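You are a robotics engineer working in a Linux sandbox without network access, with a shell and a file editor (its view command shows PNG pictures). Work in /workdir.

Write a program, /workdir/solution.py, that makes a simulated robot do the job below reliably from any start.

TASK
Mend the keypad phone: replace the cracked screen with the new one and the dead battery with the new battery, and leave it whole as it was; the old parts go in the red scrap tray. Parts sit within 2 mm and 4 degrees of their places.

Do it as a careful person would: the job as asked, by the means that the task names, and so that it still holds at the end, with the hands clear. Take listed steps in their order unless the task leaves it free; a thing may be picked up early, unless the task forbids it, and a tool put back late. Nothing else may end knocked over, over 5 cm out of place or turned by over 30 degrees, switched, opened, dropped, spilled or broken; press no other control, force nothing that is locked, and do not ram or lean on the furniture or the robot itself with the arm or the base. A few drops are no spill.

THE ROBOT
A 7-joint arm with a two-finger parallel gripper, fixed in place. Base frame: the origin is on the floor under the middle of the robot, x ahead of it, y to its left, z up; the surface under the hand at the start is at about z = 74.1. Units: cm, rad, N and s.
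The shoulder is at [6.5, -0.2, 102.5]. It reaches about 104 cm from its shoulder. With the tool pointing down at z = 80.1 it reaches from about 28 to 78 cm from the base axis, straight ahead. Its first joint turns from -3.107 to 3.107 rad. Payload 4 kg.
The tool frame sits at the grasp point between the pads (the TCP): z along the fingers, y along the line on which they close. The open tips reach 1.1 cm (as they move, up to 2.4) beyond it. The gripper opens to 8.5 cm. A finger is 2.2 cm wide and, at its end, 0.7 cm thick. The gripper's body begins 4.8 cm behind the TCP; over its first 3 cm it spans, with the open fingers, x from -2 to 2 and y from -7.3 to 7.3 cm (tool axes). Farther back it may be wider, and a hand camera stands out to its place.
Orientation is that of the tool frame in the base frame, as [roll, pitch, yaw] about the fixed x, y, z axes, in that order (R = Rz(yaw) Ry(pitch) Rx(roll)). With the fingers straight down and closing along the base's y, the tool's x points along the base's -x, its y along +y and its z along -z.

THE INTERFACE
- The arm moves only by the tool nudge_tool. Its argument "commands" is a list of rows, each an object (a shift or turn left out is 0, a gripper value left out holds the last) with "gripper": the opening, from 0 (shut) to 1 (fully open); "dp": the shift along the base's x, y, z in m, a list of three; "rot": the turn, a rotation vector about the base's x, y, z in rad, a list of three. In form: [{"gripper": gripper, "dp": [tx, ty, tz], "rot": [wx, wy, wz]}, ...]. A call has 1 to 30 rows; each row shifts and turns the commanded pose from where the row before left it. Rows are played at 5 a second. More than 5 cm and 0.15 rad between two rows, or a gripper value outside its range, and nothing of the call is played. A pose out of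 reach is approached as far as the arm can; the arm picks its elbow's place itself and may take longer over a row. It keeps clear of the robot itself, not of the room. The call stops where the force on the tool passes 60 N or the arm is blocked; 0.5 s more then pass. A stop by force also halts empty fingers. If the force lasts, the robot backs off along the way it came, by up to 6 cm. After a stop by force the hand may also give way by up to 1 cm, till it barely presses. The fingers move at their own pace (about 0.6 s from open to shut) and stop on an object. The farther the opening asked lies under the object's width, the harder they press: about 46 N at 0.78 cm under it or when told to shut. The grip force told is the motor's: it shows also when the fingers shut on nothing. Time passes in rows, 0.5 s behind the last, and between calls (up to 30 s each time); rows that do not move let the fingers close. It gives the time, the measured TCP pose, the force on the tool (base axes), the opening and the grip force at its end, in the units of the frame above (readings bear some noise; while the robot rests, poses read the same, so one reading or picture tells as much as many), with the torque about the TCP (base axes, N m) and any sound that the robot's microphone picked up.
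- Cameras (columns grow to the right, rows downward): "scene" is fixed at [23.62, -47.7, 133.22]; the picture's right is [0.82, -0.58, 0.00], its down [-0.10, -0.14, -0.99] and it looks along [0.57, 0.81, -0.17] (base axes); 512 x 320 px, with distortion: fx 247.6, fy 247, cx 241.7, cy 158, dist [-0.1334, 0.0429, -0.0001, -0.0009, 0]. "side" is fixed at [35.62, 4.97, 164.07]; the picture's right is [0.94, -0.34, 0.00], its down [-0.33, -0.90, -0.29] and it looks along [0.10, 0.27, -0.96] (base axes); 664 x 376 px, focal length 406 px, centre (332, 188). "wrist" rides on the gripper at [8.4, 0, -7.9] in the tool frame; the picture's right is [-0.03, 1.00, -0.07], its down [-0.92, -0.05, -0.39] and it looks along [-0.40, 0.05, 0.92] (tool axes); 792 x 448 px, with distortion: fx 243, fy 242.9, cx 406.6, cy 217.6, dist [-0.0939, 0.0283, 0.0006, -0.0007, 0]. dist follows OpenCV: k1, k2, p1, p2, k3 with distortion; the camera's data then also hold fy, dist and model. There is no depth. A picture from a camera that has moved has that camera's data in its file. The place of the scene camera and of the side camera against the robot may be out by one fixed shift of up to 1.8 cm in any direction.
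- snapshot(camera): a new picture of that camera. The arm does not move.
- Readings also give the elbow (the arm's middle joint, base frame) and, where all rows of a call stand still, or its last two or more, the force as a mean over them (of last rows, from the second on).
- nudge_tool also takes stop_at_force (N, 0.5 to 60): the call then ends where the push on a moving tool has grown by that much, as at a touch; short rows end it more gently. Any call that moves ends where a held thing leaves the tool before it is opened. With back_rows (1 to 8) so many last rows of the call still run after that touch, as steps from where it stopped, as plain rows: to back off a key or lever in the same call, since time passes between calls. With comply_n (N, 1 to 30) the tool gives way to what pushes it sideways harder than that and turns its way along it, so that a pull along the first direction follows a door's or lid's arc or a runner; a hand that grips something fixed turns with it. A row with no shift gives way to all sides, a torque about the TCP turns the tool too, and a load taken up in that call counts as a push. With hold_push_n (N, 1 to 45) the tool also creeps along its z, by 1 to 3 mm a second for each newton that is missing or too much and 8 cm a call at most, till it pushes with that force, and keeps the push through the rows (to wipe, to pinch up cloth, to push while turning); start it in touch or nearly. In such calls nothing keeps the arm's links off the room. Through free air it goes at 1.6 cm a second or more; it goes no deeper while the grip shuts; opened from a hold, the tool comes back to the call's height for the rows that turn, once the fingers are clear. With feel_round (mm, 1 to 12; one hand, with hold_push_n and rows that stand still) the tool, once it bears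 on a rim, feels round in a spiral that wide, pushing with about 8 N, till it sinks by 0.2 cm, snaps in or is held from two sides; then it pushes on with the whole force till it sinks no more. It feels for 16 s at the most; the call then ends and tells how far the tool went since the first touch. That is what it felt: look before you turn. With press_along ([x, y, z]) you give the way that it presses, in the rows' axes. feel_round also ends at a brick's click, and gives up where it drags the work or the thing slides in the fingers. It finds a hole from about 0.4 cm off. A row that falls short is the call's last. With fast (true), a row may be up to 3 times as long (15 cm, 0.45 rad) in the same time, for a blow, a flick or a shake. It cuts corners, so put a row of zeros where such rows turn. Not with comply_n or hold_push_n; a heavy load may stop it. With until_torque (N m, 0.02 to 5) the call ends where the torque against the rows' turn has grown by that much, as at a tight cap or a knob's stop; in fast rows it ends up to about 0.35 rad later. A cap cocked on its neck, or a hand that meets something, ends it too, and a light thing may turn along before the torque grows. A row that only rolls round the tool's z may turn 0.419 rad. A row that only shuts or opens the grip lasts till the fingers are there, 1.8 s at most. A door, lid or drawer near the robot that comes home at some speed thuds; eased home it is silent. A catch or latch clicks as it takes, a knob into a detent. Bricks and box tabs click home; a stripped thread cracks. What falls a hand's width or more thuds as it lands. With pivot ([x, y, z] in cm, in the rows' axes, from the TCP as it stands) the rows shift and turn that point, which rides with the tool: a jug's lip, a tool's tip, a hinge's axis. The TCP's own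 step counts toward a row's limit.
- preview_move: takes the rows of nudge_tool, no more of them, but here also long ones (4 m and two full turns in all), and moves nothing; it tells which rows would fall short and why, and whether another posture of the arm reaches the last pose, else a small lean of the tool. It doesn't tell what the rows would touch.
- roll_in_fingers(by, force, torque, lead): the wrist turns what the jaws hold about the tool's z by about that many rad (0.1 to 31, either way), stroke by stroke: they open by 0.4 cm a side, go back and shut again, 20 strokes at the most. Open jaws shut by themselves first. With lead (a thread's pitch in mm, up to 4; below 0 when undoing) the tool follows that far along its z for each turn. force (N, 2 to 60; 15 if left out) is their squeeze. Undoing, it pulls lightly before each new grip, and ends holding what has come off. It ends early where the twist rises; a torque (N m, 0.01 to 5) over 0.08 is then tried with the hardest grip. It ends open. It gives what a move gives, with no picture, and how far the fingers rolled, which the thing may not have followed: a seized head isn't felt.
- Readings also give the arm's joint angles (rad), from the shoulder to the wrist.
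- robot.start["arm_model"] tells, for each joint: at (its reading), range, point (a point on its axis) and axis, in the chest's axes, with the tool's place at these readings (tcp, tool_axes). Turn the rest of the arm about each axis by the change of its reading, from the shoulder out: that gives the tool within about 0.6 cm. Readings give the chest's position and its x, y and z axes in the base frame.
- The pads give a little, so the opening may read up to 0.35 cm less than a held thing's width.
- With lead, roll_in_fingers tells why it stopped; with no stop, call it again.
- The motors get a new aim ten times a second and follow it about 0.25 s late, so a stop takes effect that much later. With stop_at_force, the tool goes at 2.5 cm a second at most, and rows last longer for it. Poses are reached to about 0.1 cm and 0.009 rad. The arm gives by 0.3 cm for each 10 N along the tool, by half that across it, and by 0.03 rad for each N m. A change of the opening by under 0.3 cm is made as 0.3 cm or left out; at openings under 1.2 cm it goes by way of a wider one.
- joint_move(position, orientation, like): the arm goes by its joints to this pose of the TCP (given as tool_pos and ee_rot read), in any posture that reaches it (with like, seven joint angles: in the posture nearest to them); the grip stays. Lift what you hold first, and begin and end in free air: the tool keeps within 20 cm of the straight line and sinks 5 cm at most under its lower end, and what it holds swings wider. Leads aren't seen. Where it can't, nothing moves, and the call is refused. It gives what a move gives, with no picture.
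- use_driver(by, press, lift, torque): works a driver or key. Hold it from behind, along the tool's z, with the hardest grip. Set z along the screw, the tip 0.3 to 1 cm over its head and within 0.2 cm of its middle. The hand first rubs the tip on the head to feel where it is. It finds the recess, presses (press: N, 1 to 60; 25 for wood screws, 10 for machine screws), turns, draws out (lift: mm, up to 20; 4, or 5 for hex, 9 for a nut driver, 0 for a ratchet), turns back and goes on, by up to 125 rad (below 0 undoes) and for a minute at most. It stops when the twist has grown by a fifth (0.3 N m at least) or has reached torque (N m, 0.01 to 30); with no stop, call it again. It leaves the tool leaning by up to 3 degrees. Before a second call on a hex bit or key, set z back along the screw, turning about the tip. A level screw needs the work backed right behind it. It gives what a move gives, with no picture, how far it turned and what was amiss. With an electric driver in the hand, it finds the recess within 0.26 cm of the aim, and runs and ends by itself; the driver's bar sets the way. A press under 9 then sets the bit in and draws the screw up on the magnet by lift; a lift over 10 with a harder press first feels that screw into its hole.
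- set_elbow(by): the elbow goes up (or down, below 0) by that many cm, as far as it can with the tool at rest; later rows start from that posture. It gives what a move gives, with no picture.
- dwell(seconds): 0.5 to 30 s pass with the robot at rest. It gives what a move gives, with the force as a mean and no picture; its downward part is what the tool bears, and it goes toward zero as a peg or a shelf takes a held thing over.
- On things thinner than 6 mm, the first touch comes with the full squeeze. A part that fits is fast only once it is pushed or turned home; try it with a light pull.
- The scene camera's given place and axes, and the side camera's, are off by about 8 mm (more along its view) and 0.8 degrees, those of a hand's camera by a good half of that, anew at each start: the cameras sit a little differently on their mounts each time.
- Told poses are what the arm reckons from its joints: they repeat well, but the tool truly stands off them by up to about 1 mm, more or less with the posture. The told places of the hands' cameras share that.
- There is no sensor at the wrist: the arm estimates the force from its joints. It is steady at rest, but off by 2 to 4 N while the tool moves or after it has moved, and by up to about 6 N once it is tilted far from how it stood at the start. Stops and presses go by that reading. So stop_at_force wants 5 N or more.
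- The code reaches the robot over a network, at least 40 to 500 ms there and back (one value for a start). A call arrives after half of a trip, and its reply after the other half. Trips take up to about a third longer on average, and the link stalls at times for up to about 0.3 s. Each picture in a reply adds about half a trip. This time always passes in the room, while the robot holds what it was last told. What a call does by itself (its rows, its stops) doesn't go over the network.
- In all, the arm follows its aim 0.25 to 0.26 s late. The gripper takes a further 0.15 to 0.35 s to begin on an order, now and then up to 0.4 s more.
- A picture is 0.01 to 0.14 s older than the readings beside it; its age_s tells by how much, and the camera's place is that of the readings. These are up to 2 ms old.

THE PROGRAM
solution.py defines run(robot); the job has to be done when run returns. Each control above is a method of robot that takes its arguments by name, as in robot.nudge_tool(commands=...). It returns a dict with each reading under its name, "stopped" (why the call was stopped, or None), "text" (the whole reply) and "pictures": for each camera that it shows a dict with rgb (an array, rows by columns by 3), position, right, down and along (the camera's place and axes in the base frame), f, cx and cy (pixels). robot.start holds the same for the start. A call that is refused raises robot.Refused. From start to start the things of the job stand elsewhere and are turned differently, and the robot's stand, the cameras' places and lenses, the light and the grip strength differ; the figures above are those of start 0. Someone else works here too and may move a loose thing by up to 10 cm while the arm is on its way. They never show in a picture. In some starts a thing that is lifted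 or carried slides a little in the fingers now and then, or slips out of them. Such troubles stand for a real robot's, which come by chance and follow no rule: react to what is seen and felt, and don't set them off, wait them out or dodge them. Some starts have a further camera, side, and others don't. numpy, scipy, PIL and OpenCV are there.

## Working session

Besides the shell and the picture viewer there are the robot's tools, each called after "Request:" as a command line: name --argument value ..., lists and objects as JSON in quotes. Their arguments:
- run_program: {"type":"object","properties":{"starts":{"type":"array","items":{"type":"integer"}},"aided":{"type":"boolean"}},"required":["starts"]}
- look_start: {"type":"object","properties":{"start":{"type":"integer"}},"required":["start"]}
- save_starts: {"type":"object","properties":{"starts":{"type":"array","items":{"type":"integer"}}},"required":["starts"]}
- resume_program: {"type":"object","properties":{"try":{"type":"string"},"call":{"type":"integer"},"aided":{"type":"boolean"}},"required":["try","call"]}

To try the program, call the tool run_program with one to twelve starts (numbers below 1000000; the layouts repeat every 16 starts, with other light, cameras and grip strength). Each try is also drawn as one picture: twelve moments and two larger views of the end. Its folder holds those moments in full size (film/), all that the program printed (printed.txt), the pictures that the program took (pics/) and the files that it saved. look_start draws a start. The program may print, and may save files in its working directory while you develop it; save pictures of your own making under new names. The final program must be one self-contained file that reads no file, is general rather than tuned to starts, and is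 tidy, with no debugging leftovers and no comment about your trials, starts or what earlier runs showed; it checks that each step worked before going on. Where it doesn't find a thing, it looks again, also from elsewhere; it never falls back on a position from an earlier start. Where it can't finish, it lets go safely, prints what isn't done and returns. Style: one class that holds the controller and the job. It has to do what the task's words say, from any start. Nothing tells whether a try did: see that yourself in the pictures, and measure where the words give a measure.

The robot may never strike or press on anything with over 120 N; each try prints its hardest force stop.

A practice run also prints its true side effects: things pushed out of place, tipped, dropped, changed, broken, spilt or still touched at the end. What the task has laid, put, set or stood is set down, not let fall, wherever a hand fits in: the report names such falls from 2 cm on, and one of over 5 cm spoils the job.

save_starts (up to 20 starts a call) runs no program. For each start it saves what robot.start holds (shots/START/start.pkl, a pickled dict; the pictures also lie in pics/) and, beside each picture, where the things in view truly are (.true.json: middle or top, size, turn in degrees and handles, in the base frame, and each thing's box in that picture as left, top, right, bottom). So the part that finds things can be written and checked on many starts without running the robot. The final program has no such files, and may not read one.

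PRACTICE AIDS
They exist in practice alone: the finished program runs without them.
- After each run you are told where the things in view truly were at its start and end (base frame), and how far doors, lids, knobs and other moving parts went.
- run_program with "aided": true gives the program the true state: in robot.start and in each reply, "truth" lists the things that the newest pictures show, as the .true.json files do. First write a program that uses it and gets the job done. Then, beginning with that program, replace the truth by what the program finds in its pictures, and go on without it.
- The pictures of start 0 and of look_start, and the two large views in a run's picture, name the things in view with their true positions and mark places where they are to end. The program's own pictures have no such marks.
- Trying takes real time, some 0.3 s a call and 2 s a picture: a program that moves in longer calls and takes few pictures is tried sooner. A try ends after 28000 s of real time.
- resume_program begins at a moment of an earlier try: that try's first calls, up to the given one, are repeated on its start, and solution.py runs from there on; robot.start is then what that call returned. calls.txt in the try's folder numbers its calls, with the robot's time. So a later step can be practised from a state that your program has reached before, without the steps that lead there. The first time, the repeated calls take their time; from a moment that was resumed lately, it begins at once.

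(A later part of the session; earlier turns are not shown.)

Request:
run_program --starts '[149,150,151,152,153,154,155,156,157,158,159,160]' --aided true

```text
start 149: the program ran to its end; ended at 590 s after 520 calls; force stops 0; side effects: none; picture: runs/048_start149/film.png
truly, at the start (base frame, cm): new battery middle [62.3, 20.6, 75.3], turned -35.0 degrees; new screen middle [55.8, 25.0, 74.3], turned -34.0 degrees; keypad middle [42.7, 39.7, 79.0], turned -45.0 degrees; front cover middle [44.8, 41.7, 78.4], turned -45.0 degrees; cracked screen middle [46.5, 43.5, 78.8], turned -45.0 degrees; scrap tray top [27.8, 54.6, 74.5], turned -61.0 degrees; spares rest middle [62.6, 25.0, 74.6], turned -60.0 degrees; leaflet middle [59.0, 62.5, 86.9], turned -49.0 degrees; red scrap tray middle [27.8, 54.6, 75.4], turned -61.0 degrees; parts rest middle [36.5, 63.8, 74.6], turned -43.0 degrees
truly, at the end (base frame, cm): new battery middle [44.2, 41.1, 77.9], turned -45.0 degrees; new screen middle [46.5, 43.4, 78.8], turned -45.0 degrees; keypad middle [42.7, 39.6, 79.0], turned -45.0 degrees; front cover middle [44.8, 41.7, 78.4], turned -45.0 degrees; cracked screen middle [26.3, 57.2, 74.7], turned -61.0 degrees; dead battery middle [29.4, 51.9, 74.9], turned -61.0 degrees; scrap tray top [27.8, 54.6, 74.5], turned -61.0 degrees; red scrap tray middle [27.8, 54.6, 75.4], turned -61.0 degrees; parts rest middle [36.5, 63.8, 74.6], turned -43.0 degrees; leaflet middle [59.0, 62.5, 86.9], turned -49.0 degrees
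The phone is mended and the old parts are in the scrap tray.
cpu 44 picks 8

start 150: the program ran to its end; ended at 563 s after 534 calls; force stops 0; side effects: none; picture: runs/048_start150/film.png
truly, at the start (base frame, cm): new battery middle [57.6, 13.3, 75.3], turned -86.0 degrees; new screen middle [56.9, 21.3, 76.1], turned -86.0 degrees; keypad middle [45.9, 41.3, 79.7], turned -48.0 degrees; front cover middle [47.9, 43.1, 79.2], turned -48.0 degrees; cracked screen middle [49.5, 44.6, 79.5], turned -48.0 degrees; scrap tray top [32.5, 51.7, 75.3], turned -25.0 degrees; red scrap tray middle [32.5, 51.7, 76.2], turned -25.0 degrees
truly, at the end (base frame, cm): new battery middle [47.2, 42.6, 78.7], turned -48.0 degrees; new screen middle [49.5, 44.6, 79.5], turned -48.0 degrees; keypad middle [45.9, 41.3, 79.7], turned -48.0 degrees; front cover middle [47.9, 43.1, 79.2], turned -48.0 degrees; cracked screen middle [29.9, 52.9, 75.5], turned -25.0 degrees; dead battery middle [35.2, 50.5, 75.7], turned -25.0 degrees; scrap tray top [32.5, 51.7, 75.3], turned -25.0 degrees; red scrap tray middle [32.5, 51.7, 76.2], turned -25.0 degrees; parts rest middle [42.5, 63.9, 75.4], turned -48.0 degrees; spares rest middle [59.2, 18.9, 75.4], turned -34.0 degrees
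The phone is mended and the old parts are in the scrap tray.
cpu 49 picks 8

start 151: the program ran to its end; ended at 709 s after 544 calls; force stops 0; side effects: none; picture: runs/048_start151/film.png
truly, at the start (base frame, cm): new battery middle [64.5, 14.7, 73.6], turned -60.0 degrees; new screen middle [60.7, 21.5, 73.4], turned -60.0 degrees; keypad middle [51.5, 39.4, 78.0], turned -48.0 degrees; front cover middle [53.4, 41.2, 77.5], turned -48.0 degrees; cracked screen middle [55.0, 42.7, 77.8], turned -48.0 degrees; scrap tray top [33.5, 60.7, 73.6], turned -47.0 degrees; red scrap tray middle [33.5, 60.7, 74.5], turned -47.0 degrees
truly, at the end (base frame, cm): new battery middle [52.8, 40.7, 77.0], turned -48.0 degrees; new screen middle [55.0, 42.7, 77.8], turned -47.0 degrees; keypad middle [51.5, 39.4, 78.0], turned -47.0 degrees; front cover middle [53.4, 41.2, 77.5], turned -48.0 degrees; cracked screen middle [35.5, 58.6, 73.8], turned -48.0 degrees; dead battery middle [31.5, 62.8, 74.0], turned -48.0 degrees; scrap tray top [33.5, 60.7, 73.6], turned -47.0 degrees; red scrap tray middle [33.5, 60.7, 74.5], turned -47.0 degrees; parts rest middle [44.4, 66.2, 73.7], turned -55.0 degrees; leaflet middle [68.3, 63.8, 86.0], turned -45.0 degrees
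The phone is mended and the old parts are in the scrap tray.
cpu 52 picks 8

start 152: the program ran to its end; ended at 642 s after 519 calls; force stops 0; side effects: none; picture: runs/048_start152/film.png
truly, at the start (base frame, cm): new battery middle [47.0, 22.5, 74.4], turned -22.0 degrees; new screen middle [39.6, 25.4, 75.2], turned -22.0 degrees; keypad middle [36.9, 37.8, 78.9], turned -45.0 degrees; front cover middle [38.9, 39.8, 78.3], turned -45.0 degrees; cracked screen middle [40.6, 41.4, 78.7], turned -45.0 degrees; scrap tray top [13.6, 55.8, 74.4], turned -31.0 degrees; parts rest middle [33.7, 56.7, 74.4], turned -64.0 degrees; red scrap tray middle [13.6, 55.8, 75.2], turned -31.0 degrees; spares rest middle [44.2, 29.5, 74.5], turned 29.0 degrees
truly, at the end (base frame, cm): new battery middle [38.3, 39.2, 77.8], turned -45.0 degrees; new screen middle [40.6, 41.5, 78.7], turned -45.0 degrees; keypad middle [36.9, 37.8, 78.9], turned -45.0 degrees; front cover middle [38.9, 39.8, 78.3], turned -45.0 degrees; cracked screen middle [16.1, 54.4, 74.6], turned -31.0 degrees; dead battery middle [11.0, 57.6, 74.8], turned -32.0 degrees; scrap tray top [13.6, 55.8, 74.4], turned -31.0 degrees; red scrap tray middle [13.6, 55.8, 75.2], turned -31.0 degrees; parts rest middle [33.7, 56.7, 74.4], turned -64.0 degrees; spares rest middle [44.2, 29.5, 74.5], turned 29.0 degrees
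The phone is mended and the old parts are in the scrap tray.
cpu 44 picks 8

start 153: the program ran to its end; ended at 544 s after 538 calls; force stops 0; side effects: none; picture: runs/048_start153/film.png
truly, at the start (base frame, cm): new battery middle [58.1, 21.0, 74.9], turned -34.0 degrees; new screen middle [50.1, 27.3, 75.0], turned -16.0 degrees; keypad middle [45.3, 36.4, 78.6], turned -43.0 degrees; front cover middle [47.0, 38.3, 78.1], turned -43.0 degrees; cracked screen middle [48.5, 39.9, 78.4], turned -43.0 degrees; scrap tray top [30.4, 42.4, 74.3], turned 1.0 degrees; red scrap tray middle [30.4, 42.4, 75.2], turned 1.0 degrees; spares rest middle [52.7, 26.6, 74.3], turned -20.0 degrees; parts rest middle [34.6, 60.6, 74.4], turned -36.0 degrees; leaflet middle [60.7, 59.6, 87.5], turned -44.0 degrees
truly, at the end (base frame, cm): new battery middle [46.6, 37.8, 77.6], turned -43.0 degrees; new screen middle [48.5, 39.9, 78.4], turned -43.0 degrees; keypad middle [45.2, 36.4, 78.6], turned -43.0 degrees; front cover middle [47.0, 38.3, 78.1], turned -43.0 degrees; cracked screen middle [33.3, 42.4, 74.5], turned 1.0 degrees; dead battery middle [27.5, 42.4, 74.7], turned 1.0 degrees; scrap tray top [30.4, 42.4, 74.3], turned 1.0 degrees; red scrap tray middle [30.4, 42.4, 75.2], turned 1.0 degrees; parts rest middle [34.6, 60.6, 74.4], turned -36.0 degrees; spares rest middle [52.6, 26.6, 74.3], turned -20.0 degrees; leaflet middle [60.7, 59.6, 87.5], turned -44.0 degrees
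The phone is mended and the old parts are in the scrap tray.
cpu 47 picks 8

start 154: the program ran to its end; ended at 617 s after 541 calls; force stops 0; side effects: none; picture: runs/048_start154/film.png
truly, at the start (base frame, cm): 
truly, at the end (base frame, cm): 
The phone is mended and the old parts are in the scrap tray.
cpu 45 picks 8

start 155: the program ran to its end; ended at 769 s after 602 calls; force stops 0; side effects: none; picture: runs/048_start155/film.png
truly, at the start (base frame, cm): new battery middle [59.7, 48.1, 75.4], turned -55.0 degrees; new screen middle [55.0, 54.4, 75.4], turned -54.0 degrees; keypad middle [38.0, 46.6, 78.9], turned -32.0 degrees; front cover middle [39.4, 48.8, 78.4], turned -32.0 degrees; cracked screen middle [40.6, 50.6, 78.7], turned -32.0 degrees; scrap tray top [19.0, 49.5, 74.5], turned -52.0 degrees
truly, at the end (base frame, cm): new battery middle [39.0, 48.1, 77.9], turned -32.0 degrees; new screen middle [40.6, 50.6, 78.7], turned -32.0 degrees; main board middle [39.5, 48.8, 78.5], turned -32.0 degrees; keypad middle [33.7, 48.6, 75.4], turned -45.0 degrees; front cover middle [39.4, 48.8, 78.4], turned -32.0 degrees; cracked screen middle [20.9, 47.1, 74.7], turned -51.0 degrees; dead battery middle [17.1, 51.9, 74.9], turned -52.0 degrees; scrap tray top [19.0, 49.5, 74.5], turned -52.0 degrees; red scrap tray middle [19.0, 49.5, 75.3], turned -52.0 degrees; parts rest middle [27.0, 73.1, 74.7], turned -63.0 degrees; spares rest middle [56.0, 51.4, 74.6], turned -69.0 degrees
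The phone is mended and the old parts are in the scrap tray.
cpu 55 picks 9 pecks new battery 3|DROP@430|carry failed new screen|slid cover [ 0.11 -0.62  0.03]|pecks cover 8|BAD keypad [-4.3  2.  -3.5] -13.0 24

start 156: the program ran to its end; ended at 839 s after 542 calls; force stops 0; side effects: none; picture: runs/048_start156/film.png
truly, at the start (base frame, cm): new battery middle [63.9, 46.6, 74.7], turned -52.0 degrees; new screen middle [59.0, 52.9, 74.5], turned -52.0 degrees; keypad middle [41.9, 49.5, 78.1], turned -31.0 degrees; front cover middle [43.3, 51.9, 77.5], turned -31.0 degrees; cracked screen middle [44.5, 53.9, 77.9], turned -31.0 degrees; scrap tray top [17.6, 59.6, 73.6], turned -31.0 degrees; red scrap tray middle [17.6, 59.6, 74.5], turned -31.0 degrees
truly, at the end (base frame, cm): new battery middle [42.8, 51.2, 77.0], turned -31.0 degrees; new screen middle [44.5, 53.9, 77.9], turned -31.0 degrees; keypad middle [41.8, 49.6, 78.1], turned -31.0 degrees; front cover middle [43.3, 51.9, 77.5], turned -31.0 degrees; cracked screen middle [19.9, 58.1, 73.9], turned -31.0 degrees; dead battery middle [15.3, 61.1, 74.1], turned -31.0 degrees; scrap tray top [17.6, 59.6, 73.6], turned -31.0 degrees; red scrap tray middle [17.6, 59.6, 74.5], turned -31.0 degrees; parts rest middle [29.5, 67.9, 73.8], turned -30.0 degrees
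The phone is mended and the old parts are in the scrap tray.
cpu 46 picks 8

start 157: the program ran to its end; ended at 590 s after 533 calls; force stops 0; side effects: none; picture: runs/048_start157/film.png
truly, at the start (base frame, cm): 
truly, at the end (base frame, cm): 
The phone is mended and the old parts are in the scrap tray.
cpu 44 picks 8 BAD new screen [  8.4 -25.4  -4.5] -10.0 0|BAD new battery [ 19.2 -15.3   3. ] -27.0 0

start 158: the program ran to its end; ended at 701 s after 539 calls; force stops 0; side effects: none; picture: runs/048_start158/film.png
truly, at the start (base frame, cm): new battery middle [63.6, 24.1, 74.0], turned -10.0 degrees; new screen middle [55.7, 24.6, 74.4], turned -6.0 degrees; keypad middle [39.2, 41.6, 78.4], turned -46.0 degrees; front cover middle [41.1, 43.4, 77.8], turned -46.0 degrees; cracked screen middle [42.6, 44.9, 78.1], turned -46.0 degrees; scrap tray top [20.0, 63.7, 74.0], turned -55.0 degrees; spares rest middle [61.8, 19.3, 74.1], turned -26.0 degrees; leaflet middle [66.8, 56.7, 86.0], turned -52.0 degrees; parts rest middle [41.8, 63.0, 74.1], turned -75.0 degrees
truly, at the end (base frame, cm): new battery middle [40.5, 42.8, 77.3], turned -46.0 degrees; new screen middle [42.7, 44.9, 78.1], turned -46.0 degrees; keypad middle [39.2, 41.6, 78.4], turned -46.0 degrees; front cover middle [41.1, 43.4, 77.8], turned -46.0 degrees; cracked screen middle [21.7, 61.4, 74.2], turned -55.0 degrees; dead battery middle [18.5, 66.1, 74.4], turned -55.0 degrees; scrap tray top [20.0, 63.7, 74.0], turned -55.0 degrees; red scrap tray middle [20.0, 63.7, 74.9], turned -55.0 degrees; parts rest middle [41.8, 63.0, 74.1], turned -75.0 degrees
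The phone is mended and the old parts are in the scrap tray.
cpu 46 picks 8

start 159: the program ran to its end; ended at 546 s after 529 calls; force stops 0; side effects: none; picture: runs/048_start159/film.png
truly, at the start (base frame, cm): new battery middle [78.0, 15.3, 74.1], turned -25.0 degrees; new screen middle [71.5, 18.5, 73.3], turned -26.0 degrees; keypad middle [50.0, 29.3, 77.9], turned -53.0 degrees; front cover middle [52.2, 31.0, 77.3], turned -53.0 degrees; cracked screen middle [54.0, 32.3, 77.7], turned -53.0 degrees; scrap tray top [38.7, 40.4, 73.4], turned -1.0 degrees; spares rest middle [74.6, 22.2, 73.5], turned -55.0 degrees
truly, at the end (base frame, cm): 
The phone is mended and the old parts are in the scrap tray.
cpu 58 picks 9 gone new battery

start 160: the program ran to its end; ended at 692 s after 588 calls; force stops 0; side effects: none; picture: runs/048_start160/film.png
truly, at the start (base frame, cm): new battery middle [53.9, 16.6, 75.3], turned -68.0 degrees; new screen middle [50.8, 23.7, 75.0], turned -67.0 degrees; keypad middle [41.6, 35.1, 78.9], turned -44.0 degrees; front cover middle [43.4, 37.0, 78.4], turned -44.0 degrees; cracked screen middle [44.9, 38.6, 78.7], turned -44.0 degrees; scrap tray top [26.5, 48.9, 74.5], turned 3.0 degrees; red scrap tray middle [26.5, 48.9, 75.3], turned 3.0 degrees; spares rest middle [54.9, 21.1, 74.6], turned -69.0 degrees; parts rest middle [36.6, 59.0, 74.6], turned -40.0 degrees
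truly, at the end (base frame, cm): new battery middle [42.9, 36.5, 77.9], turned -44.0 degrees; new screen middle [44.9, 38.7, 78.7], turned -44.0 degrees; keypad middle [41.5, 35.2, 78.9], turned -44.0 degrees; front cover middle [43.4, 37.0, 78.4], turned -44.0 degrees; cracked screen middle [29.3, 49.2, 74.7], turned 3.0 degrees; dead battery middle [23.8, 48.9, 74.9], turned 2.0 degrees; scrap tray top [26.5, 48.9, 74.5], turned 3.0 degrees; red scrap tray middle [26.5, 48.9, 75.3], turned 3.0 degrees; parts rest middle [36.6, 59.0, 74.6], turned -40.0 degrees; spares rest middle [54.9, 21.1, 74.6], turned -69.0 degrees; leaflet middle [66.0, 50.9, 87.7], turned -49.0 degrees
The phone is mended and the old parts are in the scrap tray.
cpu 55 picks 8 DROP@484|pecks new screen 7
```

```bash
cd /workdir/dev; cat main.py
```

```text
"""Mends the keypad phone: a new screen and a new battery go in, the old ones go to the scrap tray.

Lengths are in cm, angles in rad, and poses are 4x4 matrices. A part's frame lies in the middle
of its underside, with x toward the phone's screen end and z up. Sizes are nominal: the program
measures the factor by which this phone differs from them.
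"""
from itertools import product
from types import SimpleNamespace

import cv2
import numpy as np
from numpy.linalg import inv, norm
from scipy import ndimage
from scipy.spatial.transform import Rotation

UP = np.array([0.0, 0.0, 1.0])
OPEN = 8.5
UPPER_ARM, FOREARM, HAND = 42.1, 31.4, 30.95
ROUGH_TABLE_Z = 74.1
# At this distance from the shoulder the hand can swing from leaning back to lying level.
TURNING_RADIUS = 54

NAVY, WHITE, BLACK, GREY = (45, 60, 115), (215, 215, 215), (45, 45, 48), (140, 140, 145)
GREEN, RED, AMBER, ORANGE = (50, 160, 80), (210, 60, 65), (210, 145, 55), (205, 90, 40)
PCB, TAN, BROWN, SILVER, SHADE = (40, 95, 70), (150, 125, 85), (105, 85, 55), (180, 180, 180), (60, 75, 100)
GROUNDS = MAT, TRAY, HOLDER = (100, 150, 180), (170, 50, 45), (50, 70, 65)

# How things look from above, as rectangles painted in turn: x, y, length, width, height, colour.
# A window has no colour; a blotch without sharp edges has no height.
KEYS = [(0.835 * row, 1.24 * column, 0.7, 1.1, 0.87, WHITE) for row in range(-2, 3) for column in (-1, 0, 1)]
KEYS += [(1.66, 1.23, 0.37, 0.78, 0.87, GREEN), (1.66, -1.23, 0.37, 0.78, 0.87, RED)]
KEYPAD = [(0, 0, 4.68, 4.18, 0.45, GREY)] + KEYS
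COVER = [(0, 0, 12.7, 5.57, 1.73, NAVY), (-2.7, 0, 4.28, 3.78, 1.73, None),
         (2.43, 0, 3.73, 3.54, 1.73, None), (5.29, 0, 0.23, 1.4, 1.73, GREY)]
PHONE = [patch[:5] + (patch[5] or BLACK,) for patch in COVER]
PHONE += [(x - 2.7, y, length, width, z + 1, colour) for x, y, length, width, z, colour in KEYS]
SCREEN = [(0, 0, 4.58, 3.98, 0.45, WHITE), (0.23, 0, 3.83, 3.69, 0.45, BLACK), (-1.9, 0, 0.485, 3.7, 0.45, AMBER)]
NEW_BATTERY = [(0, 0, 5.37, 3.58, 0.8, WHITE), (2.13, 0, 0.88, 3.32, 0.8, GREEN),
               (1.08, 0, 0.75, 2.5, None, GREY), (-1.72, 0.04, 0.65, 2.0, 0.8, GREY)]
DEAD_BATTERY = [(0, 0, 5.37, 3.58, 0.8, TAN), (2.13, 0, 0.88, 3.32, 0.8, BROWN), (-1.75, 0, 0.88, 2.4, 0.8, WHITE)]
EARPIECE = [(0, 0, 0.9, 1.8, 0.4, BLACK), (0, 0, 0.45, 1.3, 0.4, GREY)]
MICROPHONE = [(0, 0, 0.6, 1.2, 0.48, ORANGE), (0, 0, 0.22, 0.22, 0.48, BLACK)]
BRACKETS = [(x + end * ((length - along) / 2 + 0.185), side * ((width - across) / 2 + 0.185), along, across, 0.3, WHITE)
            for x, length, width, arm in ((2.26, 4.58, 3.98, 0.62), (5.33, 0.9, 1.8, 0.42), (-2.7, 4.68, 4.18, 0.62))
            for end, side, (along, across) in product((-1, 1), (-1, 1), ((arm, 0.15), (0.15, arm)))]
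BOARD = [(0, 0, 11.95, 4.78, 0.16, PCB), (2.19, 0, 2.21, 2.82, 0.16, SILVER), *BRACKETS, (-2.7, 0, 4.68, 4.18, None, SILVER)]

# The fingers close in steps, which spares a part the jolt: their openings against its width.
GENTLE, LIGHT, FIRM = (0.2, -0.2), (0.4, 0.05, -0.3), (0.4, 0.05, -0.3, -0.9)

# Per part: its look, its seat in the phone, where the fingertips take it (x, z), how they close,
# and the height in the phone at which it can pass in and out sideways.
PARTS = {
    "cover": (COVER, (0, 0, 0.12), (0, 0.25), FIRM, 2.9),
    "cracked screen": (SCREEN, (2.26, 0, 1.0), (0, 0.06), LIGHT, 1.65),
    "new screen": (SCREEN, (2.26, 0, 1.0), (0, 0.06), LIGHT, 1.65),
    "board": (BOARD, (0, 0, 0.84), (1.9, -0.7), FIRM, 2.1),
    "dead battery": (DEAD_BATTERY, (-0.81, 0, 0), (0, 0.12), LIGHT, 1.2),
    "new battery": (NEW_BATTERY, (-0.81, 0, 0), (0, 0.12), LIGHT, 1.2),
    "keypad": (KEYPAD, (-2.7, 0, 1.0), (0, 0.1), GENTLE, 1.7),
    "earpiece": (EARPIECE, (5.33, 0, 1.0), (0, 0.1), GENTLE, 1.7),
    "microphone": (MICROPHONE, (-5.52, 0, 1.0), (0, 0.1), GENTLE, 2.1),
}
TINY = ("microphone", "earpiece")
RIDERS = ("keypad", *TINY)
BOARD_ON_COVER = (5.95, 0, 1.73)
TURNS = (0, np.pi / 2, -np.pi / 2, np.pi)
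LEANS = (0, 0.1, 0.2, 0.3, 0.4, 0.5, -0.1, -0.2, -0.35)
SHIFTS = (0, 0.4, -0.4, 0.8, -0.8, 1, -1, 1.5, -1.5)


class PhoneMender:
    """The controller and the job."""

    def __init__(self, robot):
        self.robot = robot
        self.sounds = ""
        self.read(robot.start)
        self.aim = self.tool.copy()
        self.shoulder = np.add(robot.start["chest position"], (6, 0, 0))
        self.gains = np.ones(3, np.float32)
        self.camera_fix = np.eye(4)
        self.mount = inv(self.tool) @ self.make_view(robot.start["pictures"]["wrist"]).pose
        self.scale = 1.0
        self.mat_z = ROUGH_TABLE_Z
        self.mat_tint = self.phone = self.tray = self.map = self.held = self.width = None
        self.close_views, self.missed_grasps = [], []
        self.parts = {}

    # ------------------------------------------------------------------ the job

    def mend(self):
        parts = self.parts
        steps = [
            ("find the phone", self.find_phone),
            ("take the cover off", lambda: self.park(parts["cover"], self.free_spot(-7, 12.5, 4))),
            ("scrap the cracked screen", lambda: self.scrap(parts["cracked screen"])),
            ("lift the board out", self.park_board),
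            ("scrap the dead battery", lambda: self.scrap(parts["dead battery"])),
            ("fit the new battery", lambda: self.install(parts["new battery"])),
            ("refit the board", self.refit_board),
            ("fit the new screen", lambda: self.install(parts["new screen"])),
            ("close the cover", self.close_cover),
            ("check the scrap tray", lambda: [self.scrap(parts[name]) for name in ("cracked screen", "dead battery")]),
        ]
        try:
            while steps:
                steps[0][1]()
                steps.pop(0)
            print("The phone is mended and the old parts are in the scrap tray.")
        except (RuntimeError, self.robot.Refused) as trouble:
            print(f"Stopped: {trouble}. Not done: {', '.join(name for name, _ in steps)}.")
        self.withdraw()

    def park(self, part, spot):
        self.transfer(part, lambda: spot, lambda pose: self.misfit(part, pose, spot).max())

    def park_board(self):
        """Lays the board, with the small parts that ride on it, on the cover.

        It is too thin to be pinched off the mat, so one end is left overhanging for the fingers.
        """
        cover = self.locate(self.parts["cover"])
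        self.park(self.parts["board"], cover @ self.pose(np.multiply(BOARD_ON_COVER, self.scale)))

    def scrap(self, part):
        self.transfer(part, self.tray_spot, lambda pose: 0 if self.in_tray(pose) else np.inf)

    def install(self, part, tolerance=(0.16, 0.16, 0.12)):
        self.transfer(part, lambda: part.seat, lambda pose: (self.misfit(part, pose, part.seat) / tolerance).max())

    def refit_board(self):
        """Puts the board back, and sees to it that the small parts still sit on it."""
        board = self.parts["board"]
        self.install(board)
        play = self.raised(board.pose, board.seat[2, 3] - board.pose[2, 3]) @ inv(board.seat)
        for name in (*RIDERS, "new screen"):
            self.parts[name].seat = play @ self.parts[name].seat
        for name in RIDERS:
            self.install(self.parts[name], (0.125, 0.125, 0.22))

    def close_cover(self):
        cover = self.parts["cover"]
        self.sounds = ""
        for _ in range(3):
            self.install(cover, 0.25)
            if "snap" in self.sounds or self.press_cover():
                return
            self.locate(cover)
            self.bring(cover, cover.seat)
        raise RuntimeError("the cover doesn't snap shut")

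    def press_cover(self):
        """Presses the cover home with the fingertips, harder and harder until it snaps."""
        self.touch_cover()
        while "snap" not in self.sounds and self.force[2] < 48 and self.lag() < 5:
            if not self.move(self.raised(self.aim, -0.2)):
                break
        self.move(self.tool, step=0.5)
        self.move(self.raised(self.tool, 2), step=0.5)
        return "snap" in self.sounds

    def transfer(self, part, find_goal, error):
        """Brings a part to its goal from wherever it is seen, until the error of its pose is about 1 or less."""
        for attempt in range(7):
            if error(self.locate(part)) < 1 + 0.1 * attempt:
                return
            self.bring(part, find_goal())
        if error(self.locate(part)) > 1.7:
            raise RuntimeError(f"the {part.name} doesn't get to its place")

    def withdraw(self):
        if self.held is not None:
            self.touch_down(7)
            self.release()
        self.travel(self.viewpoint(self.tool[:3, 3], 18), OPEN)

    # ------------------------------------------------------------------ handling a part

    def bring(self, part, goal):
        """One try at moving a part. One that can't go there in a good grasp is first laid on the mat."""
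        if goal is part.seat and part.model is part.back:
            return self.turn_over(part)
        shift, turn = self.difference(part.pose, goal)
        # A tiny part that lies on the edge of its bracket, or askew in it, would jump out of the fingers.
        if part.name in TINY and norm(shift) < 0.7:
            if abs(shift @ goal[:3, 1]) > 0.15:
                return self.centre(part)
            if norm(turn) > 0.13:
                return self.drag(part, goal)
        grasps = self.plan_grasps(part)
        if not grasps:
            return self.drag(part, self.open_place(part))
        grasp = next((grasp for grasp in grasps if self.serves(part, grasp, goal)), None)
        if grasp is None:
            room = part.size[0] / 2 + 1.5
            spot = self.free_spot(-room, room, room)[:3, 3]
            for turn, grasp in product((0, 0.5, -0.5, 1, -1, 1.5, -1.5), grasps):
                goal = self.pose(spot, UP * (self.heading(self.phone) + turn))
                if self.serves(part, grasp, goal):
                    break
            else:
                return self.drag(part, self.open_place(part))
        if not (self.pick(part, grasp) and self.carry(part, goal)):
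            return self.let_go(part)
        if goal is part.seat:
            self.insert(part)
        else:
            self.set_down(part, goal)
        part.pose = self.tool @ self.held
        self.release()

    def plan_grasps(self, part):
        """The good grasps of the part as it lies, best first; each has the tool's pose in the part's frame."""
        middle, depth = np.multiply(part.grip, self.scale)
        grasps = []
        for option in product(TURNS, LEANS, SHIFTS):
            turn, lean, shift = option
            frame = self.pose((middle * abs(np.cos(turn)), 0, 0), UP * turn)
            length, width, height = abs(frame[:3, :3]) @ part.size
            if width > OPEN - 0.8 or abs(shift) > max(1, length / 2 - 0.3):
                continue
            tips = (shift + np.clip(2 * lean, -0.4, 0.4), 0, depth + 1.1 * abs(np.sin(lean)))
            # The hand stays a little more upright than a tilted part, so that the mat leaves both fingers a hold.
            upright = self.pose(turn=(-0.16 * (part.pose @ frame)[2, 1], 0, 0))
            tool = part.pose @ frame @ upright @ self.tips_at(tips, 0, lean, width)
            lift = max(0, self.mat_z - 0.08 - self.apply(tool, self.fingers(width))[..., 2].min())
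            tool = self.raised(tool, lift)
            side = self.grid(length / 2, height / 2, 0.04)[..., [0, 2, 1]] + UP * height / 2
            side = self.apply(inv(tool) @ part.pose @ frame, side)
            bite = ((abs(side[..., 0]) < 1.05) & (side[..., 2] < self.tip_length(width))).mean()
            if bite > 0 and self.reachable(tool) and not self.collides(part, tool, width):
                cost = (6 * abs(lean) + 2 * abs(shift) + 2 * (turn != 0) - 4 * np.log(bite) + 3 * self.overhang(tool)
                        + 60 * np.sqrt(self.obstructed(self.apply(tool, self.fingers(width)[0])).mean())
                        + sum(15 / (1 + norm(tool - missed)) ** 2 for missed in self.missed_grasps))
                grasps.append(SimpleNamespace(pose=inv(part.pose) @ tool, width=width, option=option, cost=cost))
        grasps.sort(key=lambda grasp: grasp.cost)
        return [grasp for grasp in grasps if grasp.cost < min(60, grasps[0].cost + 12)]

    def serves(self, part, grasp, goal):
        """Whether the part can be left at the goal in this grasp; its seat takes it only by its sides."""
        here, there = part.pose @ grasp.pose, goal @ grasp.pose
        turn = self.heading(inv(self.phone) @ there) - self.heading(inv(self.phone) @ here)
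        return (not (goal is part.seat and grasp.option[0]) and abs(turn) < 2.9
                and self.reachable(there) and not self.collides(part, there, grasp.width))

    def fingers(self, width):
        """Points that the fingers sweep as they close on that width, in layers from their ends up."""
        layers = []
        for height, thickness in ((0, 0.7), (1.5, 1.0), (3, 1.4), (4.5, 2.4), (6, 3.6)):
            across = width / 2 + np.linspace(0.25, 0.4 + thickness, 5)
            x, y = np.meshgrid(np.linspace(-1.2, 1.2, 9), np.append(across, -across))
            layers.append(np.stack([x, y, np.full_like(x, self.tip_length(width) - 0.05 - height)], -1))
        return np.array(layers)

    def collides(self, part, tool, width):
        """Whether the fingers would meet the holder, the phone's side or clips, or a neighbour of the part."""
        beside = tool[2, 3] < self.phone[2, 3] + 1.2
        blocks = [(self.phone, (8.5, 2.9 * self.scale, 1.9 if beside else -0.3))]
        if part.name == "board":
            blocks.append((self.phone @ self.pose((4.1 * self.scale, 0, 0)), np.multiply((0.7, 3.2, 1.2), self.scale)))
        for name in {"cover": (), "microphone": ("cover", "keypad")}.get(part.name, ("cover",)):
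            other = self.parts[name]
            blocks.append((other.pose, (*other.size[:2] / 2, other.model.points[:, 2].max() * self.scale)))
        for pose, extent in blocks:
            points = self.apply(inv(pose) @ tool, self.fingers(width))
            if ((abs(points[..., :2]) < extent[:2]).all(-1) & (points[..., 2] < extent[2])).any():
                return True
        return False

    def obstructed(self, points):
        """Which points lie low over something on the mat."""
        ground = points * (1, 1, 0) + UP * self.mat_z
        return ((points[..., 2] < self.mat_z + 0.95) & (self.mapped(self.map.beyond, ground) == 0)
                & ~self.bare_mat(self.close_views, ground))

    def pick(self, part, grasp):
        """Takes the part, if a last look from just above shows it still there."""
        tool, self.width, self.close_views = part.pose @ grasp.pose, grasp.width, []
        self.travel(tool @ self.pose(-2 * UP), grasp.width + 0.8)
        score, pose = self.fit(part.model, [self.snapshot()], part.pose, (0.5, 0.5, 0, 0, 0, 0.1))
< truncated lines 283-776 >
...el, views, pose, spread=(1, 1, 0.5, 0.15, 0.15, 0.3), reaches=(0.4, 0.3, 0.2, 0.12, 0.12)):
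        """Moves the model until its edges lie on those in the views; gives their agreement and the pose."""
        for reach in reaches:
            matches = [match for match in (self.match(model, view, pose, reach) for view in views) if match]
            if not matches:
                return 0.0, pose
            pose = self.solve(matches, pose, spread, 10 * reach)
        return np.concatenate([match.agreement for match in matches]).mean(), pose

    def match(self, model, view, pose, reach):
        """Finds, for each edge point in sight, the picture's edge within reach across it."""
        points, normals = self.apply(pose, model.points * self.scale), model.normals @ pose[:3, :3].T
        rays = view.pose[:3, 3] - points
        wall_in_sight = (rays * normals).sum(1) / norm(rays, axis=1) * model.wall * model.size[2] > 0.04
        use = np.flatnonzero(self.visible(view, points) & ~(model.rim & wall_in_sight))
        if len(use) < 0.2 * len(points):
            return None
        points, normals = points[use], normals[use]
        pixels = self.project(view, points)
        along = self.project(view, points + 0.1 * np.cross(pose[:3, 2], normals)) - pixels
        outward = self.project(view, points + 0.1 * normals) - pixels
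        across = along[:, ::-1] * (1, -1) / norm(along, axis=1, keepdims=True)
        across *= np.sign((across * outward).sum(1, keepdims=True))
        pixels_per_cm = 10 * np.median(norm(outward, axis=1))
        span = np.clip(reach * pixels_per_cm, 2, 40)
        offsets = 0.5 * np.arange(-int(2 * span) - 2, int(2 * span) + 3)
        lines = pixels[:, None] + offsets[:, None] * across[:, None]
        profiles = np.mean([self.sample(view.rgb, lines + k * along[:, None]) for k in (-1, -0.5, 0, 0.5, 1)], axis=0)
        slopes = cv2.GaussianBlur(np.gradient(profiles, 0.5, axis=1), (7, 1), 1.2)
        response = np.where(model.rim[use, None], norm(slopes, axis=2), (slopes * model.steps[use, None]).sum(2))
        left, middle, right = response[:, :-2], response[:, 1:-1], response[:, 2:]
        peaks = np.where((middle > left) & (middle >= right) & (middle > 0), middle, 0)
        best = np.arange(len(use)), (peaks * np.exp(-(offsets[1:-1] / span) ** 2)).argmax(1)
        fraction = (right - left)[best] / np.maximum((2 * middle - left - right)[best], 1e-6)
        found = offsets[1:-1][best[1]] + 0.25 * np.clip(fraction, -1, 1)
        weight = peaks[best] ** 2 / (peaks[best] ** 2 + 9)
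        return SimpleNamespace(view=view, points=model.points[use], across=across, weight=weight,
                               pixels=pixels + found[:, None] * across,
                               agreement=weight * np.exp(-0.5 * found ** 2 / (1 + (0.04 * pixels_per_cm) ** 2)))

    def solve(self, matches, pose, spread, outlier_pixels):
        """Robust least squares on matched edges.

        The spread tells how far each unknown may go: the part's shift and turn, and after those
        the camera's shift and turn and the scale. What has no spread stays as it is.
        """
        spread = np.pad(np.array(spread, float), (0, 13 - len(spread)))
        free = np.flatnonzero(spread)
        weight = np.concatenate([match.weight for match in matches])

        def changed(x):
            return pose @ self.pose(x[:3], x[3:6]), self.camera_fix @ self.pose(x[6:9], x[9:12]), self.scale * (1 + x[12])

        def errors(x):
            moved, fix, scale = changed(x)
            return np.concatenate([((self.project(match.view, self.apply(moved, match.points * scale), fix)
                                     - match.pixels) * match.across).sum(1) for match in matches])

        x = np.zeros(13)
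        for _ in range(4):
            error = errors(x)
            slopes = np.stack([(errors(x + 1e-4 * np.eye(13)[k]) - error) / 1e-4 for k in free])
            weighted = slopes * weight / (1 + (error / outlier_pixels) ** 2)
            x[free] -= np.linalg.solve(weighted @ slopes.T + np.diag(spread[free] ** -2),
                                       weighted @ error + x[free] / spread[free] ** 2)
        moved, self.camera_fix, self.scale = changed(x)
        return moved

    # ------------------------------------------------------------------ pictures

    def look(self, target, height, lean, yaw=None):
        self.travel(self.viewpoint(target, height, lean, yaw), OPEN)
        return self.snapshot()

    def viewpoint(self, target, height, lean=0.3, yaw=None):
        """A tool pose that aims the camera at the target, with the fingertips that high over the mat."""
        yaw = self.azimuth(target) if yaw is None else yaw
        for change in (0, 0.12, -0.12, 0.25, -0.25, 0.4, -0.4, 0):
            tool = self.hand((0, 0, self.mat_z + height + 1.3), yaw, lean + change)
            camera = tool @ self.mount
            aimed = camera[:3, 3] + camera[:3, 2] * (target[2] - camera[2, 3]) / camera[2, 2]
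            tool[:2, 3] = (target - aimed)[:2]
            if self.reachable(tool):
                break
        return tool

    def snapshot(self):
        self.move(self.aim)
        return self.make_view(self.robot.snapshot(camera="wrist")["pictures"]["wrist"])

    def make_view(self, picture):
        axes = Rotation.from_matrix(np.column_stack([picture["right"], picture["down"], picture["along"]]))
        rgb = picture["rgb"].astype(np.float32) * self.gains
        return SimpleNamespace(
            rgb=rgb, smooth=cv2.GaussianBlur(rgb, (0, 0), 0.8), pose=self.pose(picture["position"], axes.as_rotvec()),
            focal=np.array([picture["f"], picture.get("fy", picture["f"])]), centre=(picture["cx"], picture["cy"]),
            distortion=picture.get("dist", [0] * 5), tool=self.tool, gap=self.gap)

    def project(self, view, points, fix=None):
        local = self.apply(inv(view.pose @ (self.camera_fix if fix is None else fix)), points)
        x, y = np.moveaxis(local[..., :2] / np.maximum(local[..., 2:], 0.01), -1, 0)
        k1, k2, p1, p2, k3 = view.distortion
        r2 = np.minimum(x * x + y * y, 3.0)
        radial = 1 + r2 * (k1 + r2 * (k2 + r2 * k3))
        return np.stack([x * radial + 2 * p1 * x * y + p2 * (r2 + 2 * x * x),
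                         y * radial + 2 * p2 * x * y + p1 * (r2 + 2 * y * y)], -1) * view.focal + view.centre

    def in_picture(self, view, points):
        rays, pixels = points - view.pose[:3, 3], self.project(view, points)
        inside = (pixels > 4) & (pixels < np.array(view.rgb.shape[1::-1]) - 5)
        return inside.all(-1) & (rays @ view.pose[:3, 2] > 0.55 * norm(rays, axis=-1))

    def visible(self, view, points):
        """Which points are in the wrist camera's picture and not behind the gripper."""
        seen = self.in_picture(view, points)
        eye, local = (inv(view.tool) @ view.pose @ self.camera_fix)[:3, 3], self.apply(inv(view.tool), points)
        tip, half = self.tip_length(view.gap), view.gap / 2
        for x in (-1.2, -0.4, 0.4, 1.2):
            share = (eye[0] - x) / np.maximum(eye[0] - local[..., 0], 0.01)
            y, z = abs(eye[1] + share * (local[..., 1] - eye[1])), eye[2] + share * (local[..., 2] - eye[2])
            inner = np.interp(z, (-4.4, -4.2, tip - 3.4), (-1, half - 1.6, half - 0.1))
            outer = half + np.interp(z, (tip - 6, tip - 4, tip - 2.5, tip), (7, 3.4, 1.7, 1.0))
            seen &= ~((share < 1) & (z < tip + 0.2) & (y > inner) & (y < outer))
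        return seen

    def colours(self, view, points, blur=None):
        return self.sample(cv2.GaussianBlur(view.rgb, (0, 0), blur) if blur else view.smooth, self.project(view, points))

    @staticmethod
    def sample(image, pixels):
        return cv2.remap(image, pixels.astype(np.float32), None, cv2.INTER_LINEAR, borderMode=cv2.BORDER_REPLICATE)

    @staticmethod
    def tones(rgb):
        """Brightness, red against blue, and green against both."""
        return (rgb @ np.array([[0.33, 1.2, -0.8], [0.33, 0, 1.6], [0.33, -1.2, -0.8]])).astype(np.float32)

    @staticmethod
    def tint(rgb):
        """Green and blue against red; shade leaves it as it is."""
        return np.log((rgb[..., 1:] + 8) / (rgb[..., :1] + 8))

    # ------------------------------------------------------------------ the arm

    def read(self, reply):
        self.tool = self.pose(reply["tool_pos"], Rotation.from_euler("xyz", reply["ee_rot"]).as_rotvec())
        self.gap, self.squeeze = reply["finger_gap"], reply["finger_force"]
        self.force, self.report = reply["force"], reply["text"]
        self.sounds += str(reply.get("heard") or "")

    def play(self, rows, **options):
        """Plays the rows; tells whether they ran to their end."""
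        for first in range(0, len(rows), 30):
            reply = self.robot.nudge_tool(commands=rows[first:first + 30], **options)
            self.read(reply)
            if reply["stopped"] or "out of reach" in self.report:
                self.aim = self.tool.copy()
                return False
        return True

    def face(self, azimuth):
        """Brings the hand high over the mat's near edge, with its camera on the far side."""
        place = self.apply(self.pose(self.shoulder, UP * azimuth), (40, 0, 10))
        tool = self.pose(turn=UP * (azimuth - self.azimuth(self.tool[:3, 3]))) @ self.tool
        tool[:3, 3] = place
        self.move(tool, OPEN)
        self.aim = self.hand(place, azimuth, 0.4)
        self.read(self.robot.joint_move(position=place.tolist(), like=[float(azimuth), 0, 0, 1.7, 0, 1.0, 0],
                                        orientation=Rotation.from_matrix(self.aim[:3, :3]).as_euler("xyz").tolist()))

    def move(self, goal, opening=None, step=4.0, **options):
        """Goes straight to the pose; tells whether it got there."""
        shift, turn = self.difference(self.aim, goal)
        count = int(max(norm(shift) / step, norm(turn) / 0.13)) + 1
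        rows = [{"dp": (shift / count / 100).tolist(), "rot": (turn / count).tolist()} for _ in range(count)]
        if opening is not None:
            rows[0]["gripper"] = float(np.clip(opening / OPEN, 0, 1))
        self.aim = goal.copy()
        if self.play(rows, **options):
            return True
        # Empty fingers that come off what they pressed on are also reported as losing it.
        return self.held is None and "left the tool" in self.report and self.move(goal, opening, step, **options)

    def travel(self, goal, opening):
        """Takes the empty hand up, across over the phone's top, and down to the pose."""
        clear = self.mat_z + 7 + self.tip_length(min(opening, self.gap))
        if self.aim[2, 3] < clear - 0.3:
            self.move(self.raised(self.aim, clear - self.aim[2, 3]))
        self.move(self.raised(goal, max(0, clear - goal[2, 3])), opening)
        if goal[2, 3] < clear:
            self.move(goal, step=1.5)

    def settle(self, goal):
        """Goes to the pose and corrects what the joints' friction leaves over."""
        for _ in range(6):
            self.move(goal, step=0.5)
            shift, turn = self.difference(goal, self.tool)
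            if (norm(shift[:2]) < 0.025 and abs(shift[2]) < 0.05 and norm(turn) < 0.005) or norm(shift) > 0.4:
                return
            self.aim = self.pose(turn=0.5 * turn) @ goal
            self.aim[:3, 3] = goal[:3, 3] + 0.6 * shift

    def touch_down(self, depth):
        """Sinks in small steps until something bears the hand; tells whether it did."""
        for _ in range(int(depth / 0.15)):
            before = self.tool[2, 3]
            if not self.move(self.raised(self.aim, -0.15)) or (self.lag() > 0.18 and before - self.tool[2, 3] < 0.05):
                return True
        return False

    def set_opening(self, *openings):
        self.play([{"gripper": float(np.clip(opening / OPEN, 0, 1))} for opening in openings] + [{}, {}])

    def lag(self):
        """How far the tool is held up above its aim; it presses with about 30 N for each cm."""
        return self.tool[2, 3] - self.aim[2, 3]

    def reachable(self, tool):
        """Whether the arm gets there and a little higher, without straightening or twisting itself far."""
        wrist = tool[:3, 3] - HAND * tool[:3, 2] - self.shoulder
        distance = norm(wrist)
        if distance < 28 or norm(wrist + 3 * UP) > 72.3 or np.cos(self.heading(tool) - self.azimuth(tool[:3, 3])) < -0.3:
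            return False
        forearm = np.arcsin(wrist[2] / distance) - np.arccos(
            (distance ** 2 + FOREARM ** 2 - UPPER_ARM ** 2) / (2 * distance * FOREARM))
        return forearm - np.arctan2(tool[2, 2], tool[:2, 2] @ wrist[:2] / norm(wrist[:2])) > 0.3

    @staticmethod
    def tip_length(opening):
        """How far the fingertips reach beyond the grasp point at that opening."""
        return np.sqrt(5.71 ** 2 - (opening / 2 - 0.49) ** 2) - 3.22

    # ------------------------------------------------------------------ geometry

    def hand(self, place, yaw, lean):
        """The tool pointing down with its camera toward the yaw; a lean swings the fingers that way."""
        return self.pose(place, UP * yaw) @ self.pose(turn=(0, -lean, 0)) @ self.pose(turn=(np.pi, 0, 0))

    def tips_at(self, place, yaw, lean, opening):
        return self.hand(place, yaw, lean) @ self.pose(-UP * self.tip_length(opening))

    def over_holder(self, points, margin=0.0):
        return (abs(self.apply(inv(self.phone), points)[..., :2]) < np.add((9.5, 4.7), margin)).all(-1)

    def misfit(self, part, pose, goal):
        """How far the part's corners lie from where they belong, along each of the goal's axes."""
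        return abs(self.apply(inv(goal) @ pose, self.corners(part)) - self.corners(part)).max(0)

    @staticmethod
    def corners(part):
        return np.array(list(product((-0.5, 0.5), (-0.5, 0.5), (0,)))) * part.size

    def azimuth(self, point):
        return np.arctan2(point[1] - self.shoulder[1], point[0] - self.shoulder[0])

    def raised(self, pose, height):
        return self.pose(UP * height) @ pose

    @staticmethod
    def heading(pose):
        return np.arctan2(pose[1, 0], pose[0, 0])

    @staticmethod
    def pose(place=(0, 0, 0), turn=(0, 0, 0)):
        matrix = np.eye(4)
        matrix[:3, :3] = cv2.Rodrigues(np.array(turn, float))[0]
        matrix[:3, 3] = place
        return matrix

    @staticmethod
    def apply(pose, points):
        return np.asarray(points) @ pose[:3, :3].T + pose[:3, 3]

    @staticmethod
    def difference(start, end):
        return end[:3, 3] - start[:3, 3], Rotation.from_matrix(end[:3, :3] @ start[:3, :3].T).as_rotvec()

    @staticmethod
    def grid(half_x, half_y, cell):
        x, y = np.meshgrid(*(cell * np.arange(-int(half / cell), int(half / cell) + 1) for half in (half_x, half_y)))
        return np.stack([x, y, np.zeros_like(x)], -1)


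def run(robot):
    PhoneMender(robot).mend()
```

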